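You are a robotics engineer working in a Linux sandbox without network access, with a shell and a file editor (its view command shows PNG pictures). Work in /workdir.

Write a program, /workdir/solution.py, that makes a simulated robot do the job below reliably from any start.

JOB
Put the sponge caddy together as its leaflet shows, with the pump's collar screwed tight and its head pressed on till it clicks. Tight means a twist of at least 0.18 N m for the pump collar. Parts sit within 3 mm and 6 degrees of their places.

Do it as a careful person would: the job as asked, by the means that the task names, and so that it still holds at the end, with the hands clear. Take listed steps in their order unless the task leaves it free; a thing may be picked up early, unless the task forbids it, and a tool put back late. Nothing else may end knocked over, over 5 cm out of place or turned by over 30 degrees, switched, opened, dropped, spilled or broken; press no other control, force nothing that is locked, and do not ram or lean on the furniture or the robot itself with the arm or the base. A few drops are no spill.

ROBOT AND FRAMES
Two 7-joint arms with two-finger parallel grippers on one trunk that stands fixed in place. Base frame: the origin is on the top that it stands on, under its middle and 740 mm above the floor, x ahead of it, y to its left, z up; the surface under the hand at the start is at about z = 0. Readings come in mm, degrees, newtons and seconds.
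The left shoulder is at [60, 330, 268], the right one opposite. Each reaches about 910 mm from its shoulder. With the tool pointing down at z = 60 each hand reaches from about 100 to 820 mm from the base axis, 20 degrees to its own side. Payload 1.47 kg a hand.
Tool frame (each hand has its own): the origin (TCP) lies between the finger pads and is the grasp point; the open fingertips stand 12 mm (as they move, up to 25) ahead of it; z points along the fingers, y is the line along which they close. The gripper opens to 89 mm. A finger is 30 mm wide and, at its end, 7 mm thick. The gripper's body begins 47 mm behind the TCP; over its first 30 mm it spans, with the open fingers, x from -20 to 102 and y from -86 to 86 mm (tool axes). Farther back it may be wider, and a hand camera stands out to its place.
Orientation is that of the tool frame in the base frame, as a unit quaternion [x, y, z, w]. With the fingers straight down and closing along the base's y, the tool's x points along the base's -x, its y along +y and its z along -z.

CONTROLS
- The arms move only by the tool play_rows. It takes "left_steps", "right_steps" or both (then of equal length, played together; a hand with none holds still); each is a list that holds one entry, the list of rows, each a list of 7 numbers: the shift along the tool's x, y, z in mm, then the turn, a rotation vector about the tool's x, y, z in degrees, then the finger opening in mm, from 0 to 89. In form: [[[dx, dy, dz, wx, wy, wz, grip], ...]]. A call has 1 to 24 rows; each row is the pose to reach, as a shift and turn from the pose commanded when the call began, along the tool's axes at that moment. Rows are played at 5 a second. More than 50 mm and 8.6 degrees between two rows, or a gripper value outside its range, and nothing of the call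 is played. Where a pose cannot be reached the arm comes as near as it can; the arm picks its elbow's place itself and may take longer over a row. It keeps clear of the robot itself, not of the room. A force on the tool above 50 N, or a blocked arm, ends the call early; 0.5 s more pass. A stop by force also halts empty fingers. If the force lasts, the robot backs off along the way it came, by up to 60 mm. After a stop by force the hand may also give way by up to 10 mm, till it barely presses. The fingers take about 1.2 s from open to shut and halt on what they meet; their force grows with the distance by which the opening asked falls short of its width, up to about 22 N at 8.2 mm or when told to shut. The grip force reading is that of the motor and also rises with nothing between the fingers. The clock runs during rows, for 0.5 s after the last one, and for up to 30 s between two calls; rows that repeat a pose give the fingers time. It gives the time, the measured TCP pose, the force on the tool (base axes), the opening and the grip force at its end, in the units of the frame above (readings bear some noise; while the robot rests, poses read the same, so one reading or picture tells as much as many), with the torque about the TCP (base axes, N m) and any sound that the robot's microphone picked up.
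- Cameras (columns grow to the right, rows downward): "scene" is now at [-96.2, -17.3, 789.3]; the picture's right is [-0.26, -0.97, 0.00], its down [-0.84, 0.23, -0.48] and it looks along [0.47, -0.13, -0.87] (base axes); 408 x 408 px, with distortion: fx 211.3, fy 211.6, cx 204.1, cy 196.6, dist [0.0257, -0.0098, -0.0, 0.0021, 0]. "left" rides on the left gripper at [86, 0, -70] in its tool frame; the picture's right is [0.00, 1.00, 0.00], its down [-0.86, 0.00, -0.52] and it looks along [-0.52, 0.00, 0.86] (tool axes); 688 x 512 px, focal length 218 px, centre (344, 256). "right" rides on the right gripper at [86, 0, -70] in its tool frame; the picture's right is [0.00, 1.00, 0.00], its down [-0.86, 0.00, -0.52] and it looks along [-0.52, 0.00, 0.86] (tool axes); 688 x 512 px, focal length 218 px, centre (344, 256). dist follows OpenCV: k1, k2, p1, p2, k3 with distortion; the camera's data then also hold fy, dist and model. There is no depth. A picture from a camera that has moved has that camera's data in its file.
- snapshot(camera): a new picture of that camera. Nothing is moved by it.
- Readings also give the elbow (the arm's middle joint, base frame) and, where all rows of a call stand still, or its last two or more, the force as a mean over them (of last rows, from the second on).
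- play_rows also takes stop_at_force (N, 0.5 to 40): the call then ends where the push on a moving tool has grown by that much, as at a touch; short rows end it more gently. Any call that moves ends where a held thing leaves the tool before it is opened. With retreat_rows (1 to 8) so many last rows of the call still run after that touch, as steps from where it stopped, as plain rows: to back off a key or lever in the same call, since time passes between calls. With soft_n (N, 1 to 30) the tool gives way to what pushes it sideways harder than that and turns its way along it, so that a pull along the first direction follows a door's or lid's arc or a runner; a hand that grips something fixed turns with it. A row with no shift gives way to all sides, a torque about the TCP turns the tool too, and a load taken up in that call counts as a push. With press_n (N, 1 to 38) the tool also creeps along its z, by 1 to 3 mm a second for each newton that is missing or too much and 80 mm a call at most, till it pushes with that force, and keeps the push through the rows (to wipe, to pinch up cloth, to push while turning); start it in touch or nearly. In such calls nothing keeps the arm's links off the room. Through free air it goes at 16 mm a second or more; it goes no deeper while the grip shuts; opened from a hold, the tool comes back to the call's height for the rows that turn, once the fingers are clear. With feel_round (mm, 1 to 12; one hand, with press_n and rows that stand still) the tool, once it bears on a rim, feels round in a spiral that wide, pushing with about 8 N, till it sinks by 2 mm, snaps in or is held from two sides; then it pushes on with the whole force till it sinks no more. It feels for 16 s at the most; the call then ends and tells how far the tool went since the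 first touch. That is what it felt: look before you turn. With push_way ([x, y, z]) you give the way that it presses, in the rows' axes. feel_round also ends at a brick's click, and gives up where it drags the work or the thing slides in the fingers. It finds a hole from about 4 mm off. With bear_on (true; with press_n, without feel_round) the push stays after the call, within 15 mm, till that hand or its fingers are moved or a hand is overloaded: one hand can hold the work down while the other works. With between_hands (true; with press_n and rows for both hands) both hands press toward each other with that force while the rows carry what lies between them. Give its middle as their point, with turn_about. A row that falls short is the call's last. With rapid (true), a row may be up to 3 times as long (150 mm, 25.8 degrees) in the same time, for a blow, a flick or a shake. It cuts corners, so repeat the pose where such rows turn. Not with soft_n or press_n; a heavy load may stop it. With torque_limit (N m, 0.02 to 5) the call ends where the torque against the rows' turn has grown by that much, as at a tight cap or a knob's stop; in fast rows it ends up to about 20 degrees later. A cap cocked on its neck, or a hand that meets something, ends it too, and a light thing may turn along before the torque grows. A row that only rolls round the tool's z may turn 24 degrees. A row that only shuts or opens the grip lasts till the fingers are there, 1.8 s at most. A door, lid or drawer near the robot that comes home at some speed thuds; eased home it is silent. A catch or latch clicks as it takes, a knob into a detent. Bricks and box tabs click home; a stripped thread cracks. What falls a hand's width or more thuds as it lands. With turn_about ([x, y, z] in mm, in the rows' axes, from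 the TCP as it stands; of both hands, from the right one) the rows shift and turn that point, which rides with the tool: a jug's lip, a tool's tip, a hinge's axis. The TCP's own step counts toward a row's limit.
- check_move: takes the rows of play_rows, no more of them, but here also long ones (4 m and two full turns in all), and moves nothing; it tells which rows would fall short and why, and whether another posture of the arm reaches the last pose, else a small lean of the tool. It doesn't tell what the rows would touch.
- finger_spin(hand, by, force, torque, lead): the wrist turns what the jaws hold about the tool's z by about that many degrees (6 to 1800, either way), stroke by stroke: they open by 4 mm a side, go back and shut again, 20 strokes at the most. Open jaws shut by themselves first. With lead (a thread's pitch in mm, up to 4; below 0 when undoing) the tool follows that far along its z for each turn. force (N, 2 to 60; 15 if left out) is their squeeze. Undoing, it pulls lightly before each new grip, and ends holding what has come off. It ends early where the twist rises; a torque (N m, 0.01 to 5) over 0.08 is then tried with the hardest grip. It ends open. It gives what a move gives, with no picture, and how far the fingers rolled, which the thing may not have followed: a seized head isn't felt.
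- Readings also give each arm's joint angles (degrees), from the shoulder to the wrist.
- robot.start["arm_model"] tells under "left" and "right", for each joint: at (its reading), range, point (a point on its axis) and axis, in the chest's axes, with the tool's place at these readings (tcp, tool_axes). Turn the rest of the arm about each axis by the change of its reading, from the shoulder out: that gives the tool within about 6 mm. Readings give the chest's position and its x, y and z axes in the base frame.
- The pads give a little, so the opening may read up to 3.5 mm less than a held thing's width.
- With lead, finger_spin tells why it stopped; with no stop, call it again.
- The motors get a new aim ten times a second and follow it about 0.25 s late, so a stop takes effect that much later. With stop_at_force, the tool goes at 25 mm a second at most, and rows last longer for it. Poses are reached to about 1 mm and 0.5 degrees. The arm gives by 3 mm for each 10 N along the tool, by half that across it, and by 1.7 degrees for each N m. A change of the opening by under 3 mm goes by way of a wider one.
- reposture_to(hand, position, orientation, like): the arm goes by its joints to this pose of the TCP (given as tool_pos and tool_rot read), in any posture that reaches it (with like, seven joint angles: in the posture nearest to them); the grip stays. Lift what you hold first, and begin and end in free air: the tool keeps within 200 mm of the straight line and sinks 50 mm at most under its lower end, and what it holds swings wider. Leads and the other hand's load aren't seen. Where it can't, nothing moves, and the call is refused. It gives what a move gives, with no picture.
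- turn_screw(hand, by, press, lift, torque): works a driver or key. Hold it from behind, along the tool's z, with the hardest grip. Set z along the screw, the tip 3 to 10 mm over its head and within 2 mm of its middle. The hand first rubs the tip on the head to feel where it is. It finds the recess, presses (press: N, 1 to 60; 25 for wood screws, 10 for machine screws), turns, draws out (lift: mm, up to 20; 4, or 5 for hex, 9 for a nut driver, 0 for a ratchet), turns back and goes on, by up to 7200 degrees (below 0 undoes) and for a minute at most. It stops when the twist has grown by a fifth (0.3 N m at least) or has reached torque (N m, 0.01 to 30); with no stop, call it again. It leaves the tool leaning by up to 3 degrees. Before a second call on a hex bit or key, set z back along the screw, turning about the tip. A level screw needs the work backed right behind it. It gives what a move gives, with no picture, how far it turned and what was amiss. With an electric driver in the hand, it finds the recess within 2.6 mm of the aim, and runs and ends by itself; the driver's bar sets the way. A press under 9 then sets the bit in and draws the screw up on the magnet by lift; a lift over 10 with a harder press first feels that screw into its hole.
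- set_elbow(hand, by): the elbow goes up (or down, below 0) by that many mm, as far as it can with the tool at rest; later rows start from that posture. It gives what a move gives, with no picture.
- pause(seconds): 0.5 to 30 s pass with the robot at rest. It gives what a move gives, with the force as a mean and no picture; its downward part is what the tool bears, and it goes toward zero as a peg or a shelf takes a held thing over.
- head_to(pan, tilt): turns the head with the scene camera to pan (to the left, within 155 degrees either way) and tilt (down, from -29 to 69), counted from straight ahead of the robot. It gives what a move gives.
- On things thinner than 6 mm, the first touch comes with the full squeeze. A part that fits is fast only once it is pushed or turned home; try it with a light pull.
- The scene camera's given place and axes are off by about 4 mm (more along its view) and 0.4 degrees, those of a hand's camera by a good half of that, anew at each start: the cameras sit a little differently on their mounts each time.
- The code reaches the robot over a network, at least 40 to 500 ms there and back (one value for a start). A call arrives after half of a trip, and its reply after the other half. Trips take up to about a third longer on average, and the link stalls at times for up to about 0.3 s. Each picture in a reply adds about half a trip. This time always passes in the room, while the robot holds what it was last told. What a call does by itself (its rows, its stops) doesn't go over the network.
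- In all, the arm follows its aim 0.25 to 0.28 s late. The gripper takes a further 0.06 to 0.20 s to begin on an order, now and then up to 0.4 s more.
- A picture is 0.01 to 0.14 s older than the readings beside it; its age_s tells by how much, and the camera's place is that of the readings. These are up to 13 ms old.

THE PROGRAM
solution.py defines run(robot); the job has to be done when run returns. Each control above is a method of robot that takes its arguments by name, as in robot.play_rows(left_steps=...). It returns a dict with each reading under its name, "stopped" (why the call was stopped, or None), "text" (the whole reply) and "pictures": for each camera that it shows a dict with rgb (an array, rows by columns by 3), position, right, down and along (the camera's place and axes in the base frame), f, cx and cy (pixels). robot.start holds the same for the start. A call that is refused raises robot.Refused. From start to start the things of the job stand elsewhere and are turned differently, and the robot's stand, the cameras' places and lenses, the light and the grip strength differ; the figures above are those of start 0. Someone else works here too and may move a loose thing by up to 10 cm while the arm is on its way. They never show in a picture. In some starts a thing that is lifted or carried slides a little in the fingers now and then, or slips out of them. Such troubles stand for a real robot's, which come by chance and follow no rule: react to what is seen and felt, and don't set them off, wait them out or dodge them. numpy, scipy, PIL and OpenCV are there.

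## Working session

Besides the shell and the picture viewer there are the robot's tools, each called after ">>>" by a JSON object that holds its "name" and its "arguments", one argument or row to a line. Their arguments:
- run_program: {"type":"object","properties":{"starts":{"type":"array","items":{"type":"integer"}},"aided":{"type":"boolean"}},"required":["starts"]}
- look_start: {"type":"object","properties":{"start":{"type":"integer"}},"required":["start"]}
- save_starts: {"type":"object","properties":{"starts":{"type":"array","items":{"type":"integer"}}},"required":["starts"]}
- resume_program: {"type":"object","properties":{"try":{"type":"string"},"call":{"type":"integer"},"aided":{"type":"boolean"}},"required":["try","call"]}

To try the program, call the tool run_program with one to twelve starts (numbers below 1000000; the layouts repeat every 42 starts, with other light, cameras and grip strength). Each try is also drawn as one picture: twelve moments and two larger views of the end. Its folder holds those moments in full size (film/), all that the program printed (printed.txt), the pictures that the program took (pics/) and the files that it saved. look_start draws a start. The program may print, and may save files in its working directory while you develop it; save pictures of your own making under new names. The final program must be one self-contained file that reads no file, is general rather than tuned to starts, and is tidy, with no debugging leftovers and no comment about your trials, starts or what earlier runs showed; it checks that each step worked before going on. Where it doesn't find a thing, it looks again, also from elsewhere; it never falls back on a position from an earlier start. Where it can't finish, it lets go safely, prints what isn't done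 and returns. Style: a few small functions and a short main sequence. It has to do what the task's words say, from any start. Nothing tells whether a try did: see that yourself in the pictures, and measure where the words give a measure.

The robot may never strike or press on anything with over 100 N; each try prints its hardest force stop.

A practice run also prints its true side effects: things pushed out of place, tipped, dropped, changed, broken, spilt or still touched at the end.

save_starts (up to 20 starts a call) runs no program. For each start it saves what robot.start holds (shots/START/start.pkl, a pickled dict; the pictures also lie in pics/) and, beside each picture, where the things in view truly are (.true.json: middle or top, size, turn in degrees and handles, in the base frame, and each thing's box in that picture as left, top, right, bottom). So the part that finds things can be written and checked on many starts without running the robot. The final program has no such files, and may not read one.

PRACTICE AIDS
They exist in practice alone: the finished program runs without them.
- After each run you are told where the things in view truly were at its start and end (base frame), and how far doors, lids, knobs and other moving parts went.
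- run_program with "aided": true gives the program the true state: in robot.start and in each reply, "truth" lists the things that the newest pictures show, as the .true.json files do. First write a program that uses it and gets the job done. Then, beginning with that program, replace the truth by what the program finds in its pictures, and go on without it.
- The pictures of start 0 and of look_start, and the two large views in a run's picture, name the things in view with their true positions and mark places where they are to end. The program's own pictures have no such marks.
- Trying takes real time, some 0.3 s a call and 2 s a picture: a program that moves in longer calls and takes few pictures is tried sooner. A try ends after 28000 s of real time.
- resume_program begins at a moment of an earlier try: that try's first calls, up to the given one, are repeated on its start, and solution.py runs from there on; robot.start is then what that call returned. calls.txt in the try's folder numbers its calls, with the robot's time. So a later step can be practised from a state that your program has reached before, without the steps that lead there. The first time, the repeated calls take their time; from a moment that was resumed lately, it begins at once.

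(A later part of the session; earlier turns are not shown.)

```bash
cd /workdir; cat dev/s7_job.py dev/s8_main.py
```

```text
# ---------------------------------------------------------------- handling the parts

IN_HAND = np.array([1, 0.3, 0.8, 0.3, 1.2, 0.4])  # how a thing can shift in the fingers, along and about the tool's axes
SEATED = np.array([0.7, 0.9, 1, 0.8, 0.8, 0.6])  # and in its seat, about its foot
NEARLY = 6  # a thing that stops so near to its seat is let go, and then looked at
ABOVE = 20 * UP  # from where the hand first looks at a seat's entry
SPARE_AREA = Box((-300, 175), (-320, 335), (-1, 1))  # on the mat: where parts may be set aside


@dataclass
class Seat:
    """Where a thing goes: poses in the frame of its parent, or of the table, and the shifts from which it enters."""
    parent: Thing
    places: np.ndarray
    entries: list
    push: float = 4

    @property
    def clicks(self):
        return self.push > 10

    @property
    def origin(self):
        return self.parent.pose if self.parent else np.eye(4)

    def frames(self, shape):
        return np.vstack([shape.twins(self.origin @ place) for place in self.places])

    def nearest(self, thing):
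        frames = [thing.shape.twin(self.origin @ place, thing.pose) for place in self.places]
        return min(frames, key=lambda frame: sum(apart(frame, thing.pose)))

    def shifts(self):
        return np.array(self.entries) @ self.origin[:3, :3].T

    def receive(self, thing):
        """Counts the thing as fitted here. A round one is then taken to face the same way as the base."""
        thing.pose, thing.fitted = self.origin @ self.places[0], True
        self.parent.contents += (thing,)


def on_table(places):
    return Seat(None, places, [8 * UP], 3)


@dataclass
class Transfer:
    grip: Grip
    take: Way
    leave: Way
    seat: Seat

    @property
    def cost(self):
        return self.grip.cost + self.take.cost + self.leave.cost + 0.3 * self.take.arm.parked

    @property
    def awkwardness(self):
        """The cost, not counting what has to be cleared away from the seat."""
        return self.cost - IN_THE_WAY * self.leave.blockers.bit_count()


def held_grip(arm):
    return Grip(inv(arm.load.pose) @ arm.tool, arm.width + 1, 0, True)


class Fitter(Cell):
    """Picks parts up and puts them in their seats."""

    def loose(self, but=None):
        """The parts that may be set aside."""
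        return [thing for thing in self.scene.known([but])
                if thing.pinches and not thing.fitted and thing.name not in (*HOLDERS, "base")]

    def leave_ways(self, planner, arm, grip, thing, seat):
        """Ways to set the thing in the seat with this grip.

        It costs more to see little of the seat's owner, or to leave a thing turned otherwise than the base."""
        frames, shifts = seat.frames(thing.shape), seat.shifts()[::-1]
        cargo = apply(shifted(frames[:, None], [0 * UP, shifts[0] / 2, *shifts]), thing.shape.hull)
        own = bits(self.things["base"].family() + [seat.parent]) if seat.parent else 0
        blockers = merged(planner.terrain.meets(cargo, 2, -1)) & ~own
        ways = planner.grip_ways(arm, grip, frames, [*shifts, shifts[-1] + ABOVE], blockers)
        for way in ways:
            if seat.parent:
                seen = arm.camera.takes_in(way.tools[-1], apply(seat.origin, seat.parent.shape.hull))
                way.cost += 20 * max(0, 0.3 - seen)
            elif thing.shape.period == 360 and len(frames) > 1:
                way.cost += abs(yaw_of(inv(self.things["base"].pose) @ way.tools[0] @ inv(grip.tool))) / 120
        return sorted(ways, key=lambda way: way.cost)

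    def transfer(self, thing, seat):
        """The best way to take the thing to the seat in one grip, if there is any."""
        planner, best = self.planner(thing.family(), self.loose(thing)), None
        for grip in thing.grips:
            if best and best.cost < grip.cost + 1.2:
                break
            for arm in self.arms if grip.firm or not seat.parent else ():
                takes = planner.grip_ways(arm, grip, thing.shape.twins(thing.pose), [40 * UP])
                leaves = takes and self.leave_ways(planner, arm, grip, thing, seat)
                plan = leaves and Transfer(grip, takes[0], leaves[0], seat)
                best = plan if plan and (not best or plan.cost < best.cost) else best
        return best

    def free_spots(self, thing, avoid, without, count):
        """Roomy spots on the table, within reach and away from the points to avoid, once the things without are gone."""
        taken = (self.scene.heights(self.scene.known(without)).ravel() > 0) | ~SPARE_AREA.holds(self.scene.on_mat)
        taken[cells_of(avoid)] = True
        room = CELL * cv2.distanceTransform(np.uint8(~taken).reshape(CELLS), cv2.DIST_L2, 5).ravel()
        room -= norm(thing.shape.size[:2] if thing.shape.period else thing.shape.size[:1]) / 2
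        reaches = np.array([norm((FLOOR - arm.chain.shoulder)[:, :2]) for arm in self.arms])
        merit = np.minimum(room, 50) - 0.2 * np.sum(np.abs(reaches - reaches.clip(280, 600)), 0)
        merit -= 0.02 * norm(FLOOR - thing.middle) + 9e3 * (room < 8)
        for _ in range(count):
            yield FLOOR[merit.argmax()]
            merit[norm(FLOOR - FLOOR[merit.argmax()]) < 60] -= 100

    def free_seats(self, thing, avoid):
        """Places away from the points to avoid, for each way in which the thing can stay there."""
        spots = [*self.free_spots(thing, avoid, [thing], 5), *self.free_spots(thing, avoid, [thing, *self.loose()], 3)]
        if thing.name in HOLDERS:
            holder, height = self.things[HOLDERS[thing.name][0]], HOLDERS[thing.name][1]
            yield Seat(holder, [pose(height * UP)], [(holder.shape.high[2] - height + 4) * UP])
        for rest in thing.shape.rests[thing.name in HOLDERS:]:
            yaws = np.arange(0, thing.shape.period or 1 if rest[2, 2] > 0.99 else 360, 30)
            centred = shifted(rest, -apply(rest, thing.shape.middle)[0] * (1, 1, 0))
            yield on_table((pose(np.array(spots)[:, None], yaws) @ centred).reshape(-1, 4, 4))

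    def fitting_grips(self, thing, seat):
        """The best few arms and grips to set the thing in its seat with, each after its cost."""
        planner, found = self.planner(thing.family(), self.loose(thing)), []
        for grip, arm in product(thing.grips, self.arms):
            if grip.firm and grip.cost < min([9] + [cost for cost, *_ in found]) + 0.6:
                found += [(grip.cost + way.cost - IN_THE_WAY * way.blockers.bit_count(), arm, grip)
                          for way in self.leave_ways(planner, arm, grip, thing, seat)[:1]]
        return sorted(found, key=lambda entry: entry[0])[:8]

    def relay(self, thing, goal):
        """A free seat from which the thing is easily taken on to the goal, and the best way to get it there."""
        planner, onward = self.planner(thing.family(), self.loose(thing)), self.fitting_grips(thing, goal)
        for seat in self.free_seats(thing, NOWHERE):
            frames, costs = seat.frames(thing.shape), np.full(len(seat.places), np.inf)
            for cost, arm, grip in onward:
                for way in planner.grip_ways(arm, grip, frames, [40 * UP]):
                    np.minimum.at(costs, way.choice * len(costs) // len(frames), cost + way.cost)
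            for slack in (0.8, 2, 5) if np.isfinite(costs.min()) else ():
                stage = replace(seat, places=np.array(seat.places)[costs < costs.min() + slack])
                if plan := self.transfer(thing, stage):
                    return plan
        return None

    def advance(self, thing, seat):
        """Takes the thing to its seat, or does one thing that has to come first; tells whether it is there."""
        holder = next((arm for arm in self.arms if arm.load), None)
        if holder and self.setbacks % 3 != 2:
            self.put(holder, holder.load.seat)
        elif holder:
            self.set_down(holder)
        elif plan := self.best_plan(thing, seat):
            self.carry_out(thing, plan)
        else:
            self.set_aside(thing, thing.middle[None])
            raise Failed(f"the {thing.name} could not be taken to its seat from where it lay")
        return thing.fitted

    def best_plan(self, thing, seat):
        """The way straight to the seat, unless the thing is better set down in the open first and gripped anew."""
        plan = self.transfer(thing, seat)
        if plan and (plan.awkwardness < 3.5 or thing.moves > 1 or thing.name in HOLDERS or thing.shape is BASE):
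            return plan
        relay = self.relay(thing, seat)
        return relay if relay and (not plan or relay.awkwardness < plan.awkwardness - 1) else plan

    def set_aside(self, thing, avoid, depth=0):
        print("set aside", thing.name)  # dbg
        for seat in self.free_seats(thing, avoid):
            if plan := self.transfer(thing, seat):
                return self.carry_out(thing, plan, depth)
        raise Failed(f"no hand can get hold of the {thing.name}")

    def carry_out(self, thing, plan, depth=0):
        print("plan", thing.name, "" if plan.seat.parent else "table", plan.take.arm.name, f"grip {plan.grip.cost:.1f} cost {plan.cost:.1f}", *[(round(np.degrees(np.arccos(-w.tools[0][2, 2].clip(-1, 1)))), w.postures[0].round().astype(int).tolist(), w.blockers) for w in (plan.take, plan.leave)])  # dbg
        cargo = apply(plan.leave.tools[[0, 3]] @ inv(plan.grip.tool), thing.shape.hull).reshape(-1, 3)
        if self.make_room([plan.take, plan.leave], cargo, depth) and self.take(thing, plan):
            self.put(plan.take.arm, plan.seat)

    def make_room(self, ways, cargo=NOWHERE, depth=0):
        """Tells whether the ways are free; if not, sets one thing aside that is in them."""
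        blockers = [thing for thing in self.loose() if any(way.blockers & thing.bit for way in ways)]
        if blockers and depth > 2:
            raise Failed(f"the {blockers[0].name} is in the way")
        if blockers:
            points = np.vstack([cargo, *[apply(way.tools, np.vstack(hand_points(70))).reshape(-1, 3) for way in ways]])
            self.set_aside(blockers[0], points[points[:, 2] < 130], depth + 1)
        return not blockers

    def reach_for(self, thing, way, opening, alone=True):
        """Looks at the thing from just behind the grip and brings the fingers round it; false if it has moved."""
        arm, expected = way.arm, thing.pose
        arm.grip(min(opening, arm.opening))
        self.travel(arm, way.postures[2], alone)
        arm.grip(opening)
        if not self.measure(thing, [arm.picture()]):
            raise Missing(thing, "is no longer where it was")
        distance, angle = apart(expected, thing.pose)
        if distance > 4 or angle > 5:
            return False
        goal, behind = thing.pose @ inv(expected) @ way.tools[[0, 2]]
        arm.move(behind, goal @ pose((0, 0, -0.5 * BACK_OFF)), hold=0)
        if not arm.glide(goal, step=5, stop_at_force=5) or apart(arm.tool, goal)[0] > 3:
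            arm.move(behind)
            raise Failed(f"the fingers met something at the {thing.name}")
        return True

    def take(self, thing, plan):
        arm = plan.take.arm
        if not self.reach_for(thing, plan.take, plan.grip.opening):
            return False
        arm.grip(0)
        print("gripped", thing.name, arm.width, arm.force)  # dbg
        if not max(plan.grip.width - 4, 1) < arm.width < plan.grip.width + 3:
            self.withdraw(arm, plan.grip.opening)
            raise Failed(f"the fingers did not get hold of the {thing.name}")
        squared = thing.shape.twin(inv(plan.grip.tool), inv(arm.tool) @ thing.pose)
        askew = inv(arm.tool) @ thing.pose @ inv(squared)
        thing.place(arm.tool @ pose(askew[:3, 3] * (1, 0, 1), rot=rotation(rotvec(askew[:3, :3]) * Y)) @ squared)
        arm.load = thing
        if thing.seat and thing.seat.parent:
            self.back_out(arm, thing.seat)
        return True

    @staticmethod
    def back_out(arm, seat):
        """Draws the held thing out of its seat the way it went in."""
        thing, shifts = arm.load, seat.shifts()
        off = (thing.pose - seat.nearest(thing))[:3, 3]
        along = unit(shifts[-1]) * (off @ unit(shifts[-1]))
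        if norm(off - along) < 12:
            arm.move(*shifted(arm.tool, [*shifts[::-1], shifts[0] + ABOVE] - along), step=10)

    @staticmethod
    def withdraw(arm, opening):
        arm.load = None
        arm.grip(opening)
        arm.move(arm.tool @ pose((0, 0, -BACK_OFF)), step=15)

    def look_at_caddy(self, views, part):
        """Measures the base, and the part if it is one that stands in it."""
        base = self.things["base"]
        if not self.scene.track(base, views, (1, 1, 1, 1, 1, 0.5) * FLAT):
            raise Missing(base, "is no longer where it was")
        if part is not base:
            self.scene.track(part, views, FLAT)

    def line_up(self, arm, seat):
        """Looks at the held thing and its seat; gives the pose of the tool that has the thing in the seat."""
        thing, views = arm.load, [arm.picture()]
        if seat.parent in self.things["base"].family():
            self.look_at_caddy(views, seat.parent)
        elif seat.parent:
            self.measure(seat.parent, views)
        if not self.scene.track(thing, views, IN_HAND, arm.tool):
            print(f"the {thing.name} is hard to see in the fingers")
        return seat.nearest(thing) @ inv(thing.pose) @ arm.tool

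    def insert(self, arm, seat, feel):
        """Brings the held thing from above its entry home, feeling round for the way in; tells whether it got there."""
        shifts, home = seat.shifts(), self.line_up(arm, seat)
        for last, shift in zip([shifts[0] + ABOVE, *shifts], shifts):
            if not arm.glide(shifted(home, last), shifted(home, shift), step=5, stop_at_force=5):
                print("stopped before entry", (arm.tool - home)[:3, 3].round(1), arm.force)  # dbg
                return False
            home = self.line_up(arm, seat)
        outward = unit(shifts[-1])
        arm.glide(shifted(home, shifts[-1]))
        arm.heard = ""
        for reach in (feel, feel + 1.5, 0):
            arm.glide(shifted(home, -outward * (3 + 0.45 * seat.push)), step=4, stop_at_force=seat.push)
            left = (arm.tool - home)[:3, 3] @ outward
            print("insert", arm.load.name, (arm.tool - home)[:3, 3].round(1), arm.force, bool(arm.stopped), arm.heard)  # dbg
            if ("snap" in arm.heard if seat.clicks else left < NEARLY):
                return True
            if not reach or not seat.parent:
                return False
            arm.play(arm.aim[None], press_n=seat.push + 1, feel_round=reach, push_way=(-outward @ arm.aim[:3, :3]).tolist())
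            print("felt", (arm.tool - home)[:3, 3].round(1), arm.force, arm.heard, str(arm.stopped)[:12])  # dbg
            home = shifted(arm.tool, -outward * ((arm.tool - home)[:3, 3] @ outward))

    def put(self, arm, seat):
        """Sets the held thing in the seat, lets go and looks at it."""
        thing, grip = arm.load, held_grip(arm)
        thing.seat = seat
        ways = self.leave_ways(self.planner(), arm, grip, thing, seat)
        if not ways:
            raise Failed(f"the {thing.name} cannot be set there with this grip")
        self.travel(arm, ways[0].postures[-1])
        for feel in (2, 3, 5):
            if self.insert(arm, seat, feel):
                break
            self.back_out(arm, seat)
        else:
            raise Failed(f"the {thing.name} does not go in")
        arm.ease()
        self.withdraw(arm, grip.opening)
        thing.place(seat.nearest(thing))
        thing.moves += 1
        if seat.parent in self.things["base"].family():
            if not seat.clicks:
                self.inspect(thing, seat, [arm.picture()])
            else:  # dbg
                self.look_at_caddy(v := [arm.picture()], thing)  # dbg
            seat.receive(thing)
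        elif not self.measure(thing, [arm.picture()]):
            raise Missing(thing, "did not stay where it was set down")

    def inspect(self, thing, seat, views):
        """Makes sure that the thing is in its seat; if the views leave a doubt, more are taken."""
        for doubt in (False, True):
            views = views + (self.views_of(thing.middle, thing.middle[2] + 140) if doubt else [])
            self.look_at_caddy(views, seat.parent)
            thing.place(seat.nearest(thing))
            seated = thing.pose
            seen = self.scene.track(thing, views, SEATED, seated)
            depth = (thing.pose - seated)[:3, 3] @ unit(seat.shifts()[-1])
            if seen and np.all(np.less((depth, *apart(seated, thing.pose)), (2.5, 5, 5.5))):
                return thing.place(seated)
        raise Failed(f"the {thing.name} does not sit right") if seen else Missing(thing, "is not seen in its seat")

    def set_down(self, arm):
        """Gets rid of what the hand holds, on the first free seat that it reaches."""
        for seat in self.free_seats(arm.load, NOWHERE):
            if self.leave_ways(self.planner(), arm, held_grip(arm), arm.load, seat):
                return self.put(arm, seat)
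        raise Failed(f"there is no place to set the {arm.load.name} down")

    def stand_clear(self):
        """Sets down whatever is held, if need be straight below, and parks both arms."""
        for arm in sorted(self.arms, key=lambda arm: (arm.load is None, arm.parked)):
            for action in (self.set_down, self.lower, self.park):
                try:
                    if arm.load or action == self.park:
                        action(arm)
                except Failed as trouble:
                    print(trouble)

    def lower(self, arm):
        arm.glide(shifted(arm.tool, -arm.tool[2, 3] * UP), step=5, stop_at_force=3)
        self.withdraw(arm, held_grip(arm).opening)

    def persist(self, action):
        """Repeats an action until it tells that it is done, looking for what has gone missing in between."""
        self.setbacks = 0
        for _ in range(30):
            try:
                for thing in self.things.values():
                    if thing.lost:
                        self.find(thing)
                if action():
                    return
            except Failed as trouble:
                self.setbacks += 1
                if self.setbacks > 7:
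                    raise
                print(f"{trouble}; trying again")
        raise Failed("the work does not get on")


# ---------------------------------------------------------------- the job

LEAFLET_STEPS = {  # for each part: what it goes into, its place there, the shifts to line it up at, and the push (N)
    "pan": ("base", (0, -22.3, 9), [(0, -89, 48), (0, -89, 1.4)], 4),
    "grid": ("base", (0, 0, 26), [32 * UP], 4),
    "divider": ("base", (22, 0, 30), [28 * UP], 4),
    "flask": ("base", (-81.5, 0, 8), [30 * UP], 4),
    "pump": ("flask", (0, 0, 22), [95 * UP, 36 * UP], 4),
    "collar": ("pump", (0, 0, 83), [54 * UP, 30 * UP], 4),
    "head": ("pump", (0, 0, 119.7), [16 * UP], 22),
    "pot": ("base", (81.5, 0, 8), [30 * UP], 4),
    "brush": ("pot", (0, 0, 4.3), [48 * UP], 4),
    "rail": ("base", (0, 40.6, 8), [32 * UP], 4)}
STEADYING = [Grip(pose((0, 0, 68), rot=downward(0, -tilt)) @ pose((0, 0, -8)), 56, abs(tilt - 55) / 10, True)
             for tilt in (55, 65, 48)]  # on the flask, from its side, with the camera under the hand
SITE = np.vstack([lattice(span(120, 20), span(56, 14), [3]), lattice(span(48, 16), np.arange(-185, -60, 15), [3])])
SCREWING = Grip(pose((0, 0, 129), rot=downward(0)), 34, 0, True)  # on the collar, from the flask's foot
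STROKE = 36  # how far the hand rolls to either side
TIGHT = 0.25  # N m
SCREWED_DOWN = (0, 0, 77)  # the tight collar's place on the pump


class Assembler(Fitter):
    """Follows the leaflet."""
    site = None

    def seat(self, name):
        parent, place, entries, push = LEAFLET_STEPS[name]
        return Seat(self.things[parent], [pose(place)], entries, push)

    def seat_cost(self, thing, seat):
        """How awkward the step is that sets the thing in its seat."""
        if thing.name in HOLDERS and not self.transfer(thing, seat):
            return np.inf
        screwing = self.screwing_ways(self.things["flask"].pose)[0] - 3 if thing.shape is COLLAR else 0
        return max(screwing, min([np.inf] + [cost for cost, *_ in self.fitting_grips(thing, seat)]))

    def reach_cost(self, thing, _):
        """How awkward it is to get at a part that still lies where it was."""
        if thing.moves or thing.name in HOLDERS:
            return 0
        planner, frames = self.planner([thing], self.loose(thing)), thing.shape.twins(thing.pose)
        costs = (grip.cost + way.cost - IN_THE_WAY * way.blockers.bit_count() for grip in thing.grips
                 for arm in self.arms for way in planner.grip_ways(arm, grip, frames, [40 * UP]))
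        return next((cost for cost in costs if cost < 5), np.inf)

    def rehearse(self, site, judge):
        """Goes through the steps in thought with the base at this pose; gives the worst one's cost and part."""
        kept, costs = {thing: dict(vars(thing)) for thing in self.things.values()}, {}
        self.things["base"].pose = site
        for name in LEAFLET_STEPS:
            thing, seat = self.things[name], self.seat(name)
            costs[thing] = judge(thing, seat)
            seat.receive(thing)
            if costs[thing] == np.inf:
                break
        for thing, state in kept.items():
            vars(thing).update(state)
        print("site", site[:2, 3].round(), yaw_of(site).round(), np.round(list(costs.values()), 1))  # dbg
        return max(costs.values()), max(costs, key=costs.get)

    def sites(self):
        """Other poses for the base with room for its drawer: within both arms' reach, free and near ones first."""
        base = self.things["base"]
        sites = (self.scene.mat @ pose(lattice(span(120, 20), span(240, 20), [0])[:, None], np.arange(0, 360, 20))).reshape(-1, 4, 4)
        marks = Terrain(self.scene, [base]).meets(apply(sites, SITE), 10, 0)
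        sites, marks = (values[marks & ~bits(self.loose()) == 0] for values in (sites, marks))
        reaches = norm(apply(sites, [(-81, 0, 0), (0, -230, 0), (81, 0, 0)])[:, None, :, :2]
                       - np.array([arm.chain.shoulder[None, :2] for arm in self.arms]))
        beyond = np.abs(reaches - reaches.clip(270, 640))
        costs = (beyond[..., 0].sum(1) + beyond[..., 1:].min(1).sum(1)) / 40 + [int(mark).bit_count() for mark in marks]
        costs += norm((sites - base.pose)[:, :3, 3]) / 400 + np.abs(yaw_of(inv(base.pose) @ sites)) / 200
        for _ in range(min(len(sites), 24)):
            best = sites[costs.argmin()]
            yield best
            costs += 9 * (norm(apply(sites, (100, 0, 0)) - apply(best, (100, 0, 0)))[:, 0] < 60)

    def choose_site(self):
        """Where the base is to stand: where it is, unless the job cannot be done well there."""
        base = self.things["base"]
        best, cost = base.pose, self.rehearse(base.pose, self.seat_cost)[0] - 1
        for site in self.sites() if cost > 2 else ():
            if self.transfer(base, on_table(site[None])) and (new_cost := self.rehearse(site, self.seat_cost)[0]) < cost:
                best, cost = site, new_cost
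            if cost < 2:
                break
        return best

    def prepare(self):
        """Sets aside what the caddy would put out of reach and moves the base if need be; tells whether all is ready."""
        base = self.things["base"]
        self.site = self.choose_site() if self.site is None else self.site
        if not any(arm.load for arm in self.arms):
            cost, thing = self.rehearse(self.site, self.reach_cost)
            if cost == np.inf and self.setbacks < 4:
                self.set_aside(thing, apply(self.site, SITE * (1.3, 1.3, 1)))
                return False
            if sum(apart(base.pose, self.site)) < 12:
                return True
        self.advance(base, on_table(self.site[None]))
        return False

    def screwing_ways(self, flask):
        """The best pair of ways: one hand to steady the flask at this pose, the other to turn the collar."""
        planner, pairs = self.planner([self.things[name] for name in ("flask", "pump", "collar")], self.loose()), []
        holds = [(way.cost + grip.cost, way) for grip in STEADYING for arm in self.arms
                 for way in planner.grip_ways(arm, grip, FLASK.twins(flask), [0 * UP])]
        for cost, hold in sorted(holds, key=lambda entry: entry[0]):
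            if pairs and cost > min(pairs, key=lambda entry: entry[0])[0] - 0.5:
                break
            arm = self.other(hold.arm)
            facing = np.degrees(np.arctan2(*hold.tools[0, 1::-1, 2]))
            tools = pose(flask[:3, 3], facing + np.array([0, -15, 15])) @ SCREWING.tool
            lines = tools[:, None] @ pose([(0, 0, -back) for back in (0, 35, BACK_OFF, 0, 0)], STROKE * np.array([0, 0, 0, 1, -1]))
            planner.idle[arm] = whole_arm(hold.arm, hold.postures[0])
            turns = planner.ways(arm, lines, merged(planner.terrain.meets_hand(lines, SCREWING.opening)))
            pairs += [(cost + turn.cost + 0.3 * turn.choice, hold, turn) for turn in turns]
        return min(pairs, key=lambda entry: entry[0], default=(np.inf, None, None))

    @staticmethod
    def screw(arm):
        """Turns the collar stroke by stroke until it is tight. The light grip slips before the thread can strip."""
        middle = arm.tool
        for _ in range(16):
            arm.move(middle @ pose(yaw=-STROKE))
            idle = arm.torque[2]
            arm.grip(SCREWING.width - 5)
            if not arm.glide(middle @ pose((0, 0, 1.5), STROKE), torque_limit=TIGHT):
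                print("  stop", arm.stopped, arm.torque)  # dbg
                arm.glide(arm.tool @ pose(yaw=4), hold=3)
            twist = arm.torque[2] - idle
            print("  stroke", round(twist, 2), (inv(middle) @ arm.tool)[:3, 3].round(1), round(yaw_of(inv(middle) @ arm.tool)), arm.force, arm.width, arm.heard)  # dbg
            arm.grip(SCREWING.opening)
            if abs(twist) > TIGHT:
                break
        arm.move(middle)
        return abs(twist) > TIGHT

    def tighten(self):
        """Screws the collar down while the other hand keeps the flask from turning; tells whether it is tight."""
        flask, collar = self.things["flask"], self.things["collar"]
        cost, hold, turn = self.screwing_ways(flask.pose)
        if not hold:
            raise Failed("the two hands do not both get to the flask")
        print("screw", round(cost, 1), hold.arm.name, hold.postures[0].round(), turn.postures[0].round(), hold.blockers)  # dbg
        if not self.make_room([hold, turn]) or not self.reach_for(flask, hold, STEADYING[0].opening):
            return False
        try:
            hold.arm.grip(0)
            turn.tools = shifted(turn.tools, (collar.pose - turn.tools[0])[:3, 3] * (1, 1, 0))
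            if not self.reach_for(collar, turn, SCREWING.opening, alone=False):
                return False
            tight = self.screw(turn.arm)
            self.withdraw(turn.arm, SCREWING.opening)
            views = [turn.arm.picture()]
            self.park(turn.arm)
        finally:
            self.withdraw(hold.arm, STEADYING[0].opening)
        self.inspect(collar, Seat(self.things["pump"], [pose(SCREWED_DOWN)], [UP]), views)
        return tight


def run(robot):
    cell = Assembler(robot)
    try:
        cell.take_stock()
        cell.persist(cell.prepare)
        for name in LEAFLET_STEPS:
            print("=====", name)  # dbg
            cell.persist(lambda: cell.advance(cell.things[name], cell.seat(name)))
            if name == "collar":
                cell.persist(cell.tighten)
    except Failed as trouble:
        print("NOT DONE", trouble)
    cell.stand_clear()
```

```bash
cd /workdir; cat dev/s0_head.py dev/s3_arm.py
```

```text
"""Puts the sponge caddy together in the order of its leaflet.

The hand cameras find the parts by matching edge and colour models. Every move is checked against a
height map of the table before it is made. Each part is looked at again before it is gripped, in the
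fingers, and in its place. Lengths are in mm and angles in degrees; a pose is a 4 x 4 matrix.
"""
from dataclasses import dataclass, replace
from functools import cache, cached_property
from itertools import product

import cv2
import numpy as np
from scipy import ndimage
from scipy.spatial.transform import Rotation

UP = np.array([0.0, 0.0, 1.0])
NOWHERE = np.zeros((0, 3))
CHANCE = np.random.default_rng(0)


class Failed(Exception):
    """A step did not work."""


class Refused(Failed):
    """The robot did not take a call."""


class Missing(Failed):
    """A thing has to be looked for."""

    def __init__(self, thing, why):
        super().__init__(f"the {thing.name} {why}")
        thing.lost = True


# ---------------------------------------------------------------- poses

def pose(xyz=(0, 0, 0), yaw=0.0, rot=None):
    """One pose, or many if the arguments are arrays."""
    rot = spin(UP, yaw) if rot is None else rot
    out = np.zeros(np.broadcast_shapes(np.shape(xyz)[:-1], np.shape(rot)[:-2]) + (4, 4))
    out[..., :3, :3], out[..., :3, 3], out[..., 3, 3] = rot, xyz, 1
    return out


def spin(axis, angle):
    """The rotation about a unit axis, for one angle or an array of them."""
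    k = np.cross(np.eye(3), axis)
    a = np.radians(angle)[..., None, None]
    return np.eye(3) + np.sin(a) * k + (1 - np.cos(a)) * (k @ k)


def rotation(vector):
    vector = np.asarray(vector, float)
    return Rotation.from_rotvec(vector.reshape(-1, 3), degrees=True).as_matrix().reshape(vector.shape + (3,))


def rotvec(matrix):
    return Rotation.from_matrix(matrix).as_rotvec(degrees=True)


def tidy(matrix):
    """The rotation nearest to a matrix with rounded entries."""
    return Rotation.from_matrix(matrix).as_matrix()


def aligning(goal, way):
    """The least rotation that turns one direction into the goal."""
    return Rotation.align_vectors([goal], [way])[0].as_matrix()


def inv(frame):
    return np.linalg.inv(frame)


def apply(frame, points):
    return np.atleast_2d(points) @ np.swapaxes(frame[..., :3, :3], -1, -2) + frame[..., None, :3, 3]


def shifted(frame, by):
    return pose(by) @ frame


def nudged(frame, steps, basis):
    """The frame shifted and turned by steps (..., 6) along and about the axes of the pose basis."""
    return basis @ pose(steps[..., :3], rot=rotation(steps[..., 3:])) @ inv(basis) @ frame


def apart(first, second):
    """The distance and the angle between two poses."""
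    return norm(first[:3, 3] - second[:3, 3]), norm(rotvec(first[:3, :3].T @ second[:3, :3]))


def between(first, second, share):
    turn = rotation(share * rotvec(first[:3, :3].T @ second[:3, :3]))
    return pose(first[:3, 3] + share * (second - first)[:3, 3], rot=first[:3, :3] @ turn)


def downward(yaw, tilt=0.0):
    """The tool pointing down with its camera toward yaw, then its fingers tilted toward the camera's side."""
    return spin(UP, yaw) @ np.diag([1.0, -1, -1]) @ spin((0, 1, 0), tilt)


def yaw_of(frame):
    return np.degrees(np.arctan2(frame[..., 1, 0] - frame[..., 0, 1], frame[..., 0, 0] + frame[..., 1, 1]))


def wrap(angle, period=360):
    return (angle + period / 2) % period - period / 2


def norm(vectors):
    return np.linalg.norm(vectors, axis=-1)


def unit(vectors):
    return vectors / np.maximum(norm(vectors), 1e-9)[..., None]


def lattice(*axes):
    return np.stack(np.meshgrid(*axes, indexing="ij"), -1).reshape(-1, len(axes)).astype(float)


def span(reach, step):
    count = int(round(reach / step))
    return step * np.arange(-count, count + 1)


def divide(low, high, step):
    count = max(1, int(round((high - low) / step)))
    return low + (np.arange(count) + 0.5) * (high - low) / count


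def thinned(points, step):
    """The first point in each cube of this size."""
    return points[np.unique(np.floor(points / step) @ (1e8, 1e4, 1), return_index=True)[1]]


def some(points, count):
    """So many of the points, evenly picked."""
    return points[((np.arange(count) + 0.5) * len(points) / count).astype(int)]


# ---------------------------------------------------------------- arms

# Balls that cover the links: a joint, then twice a joint's axis and how far to go along it.
LINKS = np.array([(1, 1, 85, 2, 0), (1, 1, 85, 2, 80), (1, 1, 70, 2, 150), (1, 1, 0, 2, 220), (3, 3, 25, 4, 0),
                  (3, 3, -22, 4, 0), (3, 3, -68, 4, 0), (3, 3, -68, 4, 60), (5, 3, -68, 4, -230), (5, 3, 0, 4, -230),
                  (5, 3, 0, 4, -170), (5, 5, -20, 4, -115), (5, 5, -35, 4, -60), (5, 5, -40, 4, 0), (5, 5, 20, 4, 0),
                  (6, 5, 0, 6, -100), (6, 5, 0, 6, -50), (6, 5, 0, 6, 0)])
UPPER_ARM = 4
# Where the search for a posture starts: the elbow's swing and the first two wrist angles.
STANCES = np.array([(0, 0, 60), (35, 0, 60), (-35, 0, 60), (70, 0, 60), (-70, 0, 60), (0, 110, 90), (0, -110, 90)])


class Chain:
    """The joints of one arm. Postures are arrays (..., 7) of joint angles."""

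    def __init__(self, start, hand):
        model = start["arm_model"][hand]
        chest = pose(start["chest position"], rot=tidy(np.transpose(start["chest axes"])))
        self.points, self.axes = apply(chest, model["point"]), unit(model["axis"] @ chest[:3, :3].T)
        self.tool = chest @ pose(model["tcp"], rot=tidy(np.transpose(model["tool_axes"])))
        self.zero, self.limits = np.array(model["at"]), np.transpose(model["range"])
        self.shoulder, self.sense = self.points[1], np.sign(self.axes[0, 2])

    def forward(self, postures):
        """Each joint's point and axis, and the tool's pose."""
        turn, shift = np.eye(3), np.zeros(postures.shape[:-1] + (3,))
        points, axes = [], []
        for point, axis, angle in zip(self.points, self.axes, np.moveaxis(postures - self.zero, -1, 0)):
            points.append(turn @ point + shift)
            turn = turn @ spin(axis, angle)
            axes.append(turn @ axis)
            shift = points[-1] - turn @ point
        return np.stack(points, -2), np.stack(axes, -2), pose(shift, rot=turn) @ self.tool

    def balls(self, postures):
        """The middles of the balls that cover the links, and the tool's pose."""
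        points, axes, tool = self.forward(postures)
        joint, first, first_by, second, second_by = LINKS.T
        return points[..., joint, :] + self.sense * (axes[..., first, :] * first_by[:, None]
                                                     + axes[..., second, :] * second_by[:, None]), tool

    def approach(self, postures, goals, rounds=8, free=np.ones(7)):
        """The postures moved to the goals with the least motion of the free joints, and which got there."""
        for _ in range(rounds):
            points, axes, tool = self.forward(postures)
            turn = goals[:, :3, :3] @ np.swapaxes(tool[:, :3, :3], 1, 2)
            error = np.hstack([(goals - tool)[:, :3, 3] / 500, np.radians(rotvec(turn))])
            slopes = np.concatenate([np.cross(axes, tool[:, None, :3, 3] - points) / 500, axes], 2) * free[:, None]
            damped = np.swapaxes(slopes, 1, 2) @ slopes + 1e-4 * np.eye(6)
            step = np.degrees(slopes @ np.linalg.solve(damped, error[..., None]))[..., 0]
            postures = postures + step * np.minimum(1, 20 / np.abs(step).max(1, keepdims=True).clip(1e-9))
        return postures, norm(error) < 0.002

    def solve(self, goals, stances):
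        """A posture for each goal in its stance, and which got there."""
        reach = goals[:, :3, 3] - 200 * goals[:, :3, 2] - self.shoulder
        postures = np.tile([0.0, 0, 0, 120, 0, 0, 0], (len(goals), 1))
        postures[:, [2, 4, 5]] = stances
        postures[:, 0] = self.sense * np.degrees(np.arctan2(reach[:, 1], reach[:, 0])) - stances[:, 0]
        postures[:, 6] = self.sense * yaw_of(inv(self.forward(postures)[2]) @ goals)
        postures, there = self.approach(postures, goals, 16, np.arange(7) != 2)
        return wrap(postures), there

    def strain(self, postures):
        """How awkward the postures are; without end at or past a joint's limit or with the arm stretched out."""
        slack = np.minimum(postures - self.limits[0], self.limits[1] - postures)
        slack[..., 3] = np.minimum(slack[..., 3] + 3, postures[..., 3] - 25)
        strain = np.abs(postures) @ (0, 0, 1 / 50, 0, 1 / 80, 0, 1 / 600) + 8 / slack.min(-1).clip(1)
        return np.where(slack.min(-1) > 7, strain, np.inf)


class Arm:
    """One arm, its newest readings and what it holds."""

    def __init__(self, robot, name):
        self.robot, self.name, self.chain = robot, name, Chain(robot.start, name)
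        self.load, self.opening, self.parked, self.heard = None, 89.0, False, ""
        self.note(robot.start)
        self.camera = Camera(robot.start["pictures"][name], self.tool)

    def note(self, reply):
        def reading(key):
            return np.array(reply[f"{self.name}_{key}"])

        self.tool = self.aim = pose(reading("tool_pos"), rot=Rotation.from_quat(reading("tool_rot")).as_matrix())
        self.posture, self.width = reading("joint angles"), float(reading("gripper_width"))
        self.force, self.torque = reading("contact_force"), reading("wrist_torque")
        self.stopped, self.heard = reply["stopped"], self.heard + str(reply.get("heard", ""))
        self.said = {k: v for k, v in reply.items() if not k.startswith(("left_", "right_", "chest", "head", "time_s", "text", "pictures", "truth", "arm_m"))}  # dbg

    def call(self, control, **arguments):
        before, width = self.tool, self.width
        self.parked = False
        try:
            self.note(getattr(self.robot, control)(**arguments))
        except self.robot.Refused as refusal:
            raise Refused(f"the {self.name} arm refused a move: {refusal}") from None
        if self.load:
            self.load.carry(self.tool @ inv(before))
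            if self.width < width / 2 or "left the tool" in str(self.stopped):
                dropped, self.load = self.load, None
                self.grip(width + 10)
                raise Missing(dropped, "slipped out of the fingers")

    def play(self, path, **options):
        """Plays the tool poses as rows; tells whether they ran to their end.

        Rows count from the commanded pose. It cannot be read, so aim estimates it from rows and readings."""
        for first in range(0, len(path), 24):
            part = path[first:first + 24]
            local = inv(self.aim) @ part
            rows = np.column_stack([local[:, :3, 3], rotvec(local[:, :3, :3]), np.full(len(local), self.opening)])
            self.call("play_rows", **{f"{self.name}_steps": [rows.round(3).tolist()]}, **options)
            if self.stopped:
                return False
            if np.all(np.less(apart(self.tool, part[-1]), (2, 1))):
                self.aim = between(part[-1], self.tool, 0.3)
        return True

    def glide(self, *goals, step=30.0, hold=2, **options):
        """Moves along straight lines through the goals; tells whether nothing stopped it."""
        path = [self.aim]
        for goal in goals:
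            distance, angle = apart(path[-1], goal)
            path += list(between(path[-1], goal, np.linspace(0, 1, int(max(distance / step, angle / 8)) + 2)[1:, None]))
        return self.play(np.array(path[1:] + path[-1:] * hold), **options)

    def move(self, *goals, **options):
        """A glide that has to get there."""
        if not self.glide(*goals, **options) or apart(self.tool, goals[-1])[0] > 6:
            raise Failed(f"the {self.name} hand did not get where it should: {self.stopped or 'out of reach'}")

    def ease(self):
        """Gives way to what presses on the tool."""
        for _ in range(4):
            if norm(self.force) > 3.5:
                self.glide(shifted(self.aim, 0.4 * (self.force - 2 * unit(self.force))))

    def swing(self, posture):
        """Goes to a posture with all joints turning evenly; where the robot refuses that, it first goes a bit by rows."""
        goal = self.chain.forward(posture)[2]
        for share in (0.2, 0.3, 0.5, 1):
            if np.abs(posture - self.posture).max() < 2:
                return
            try:
                self.call("reposture_to", hand=self.name, position=goal[:3, 3].tolist(), like=posture.tolist(),
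                          orientation=Rotation.from_matrix(goal[:3, :3]).as_quat().tolist())
                break
            except Refused:
                print("   refused", self.posture.round(), posture.round())  # dbg
                part = np.linspace(0, share, int(20 * share) + 1)[1:, None] * (posture - self.posture)
                self.move(*self.chain.forward(self.posture + part)[2])
        if self.stopped:
            raise Failed(f"the {self.name} arm was stopped: {self.stopped}")

    def grip(self, opening):
        if self.opening != min(opening, 89):
            self.opening = float(min(opening, 89))
            self.play(self.aim[None])

    def picture(self):
        return View(self.robot.snapshot(camera=self.name)["pictures"][self.name], self.camera, self.width)
```

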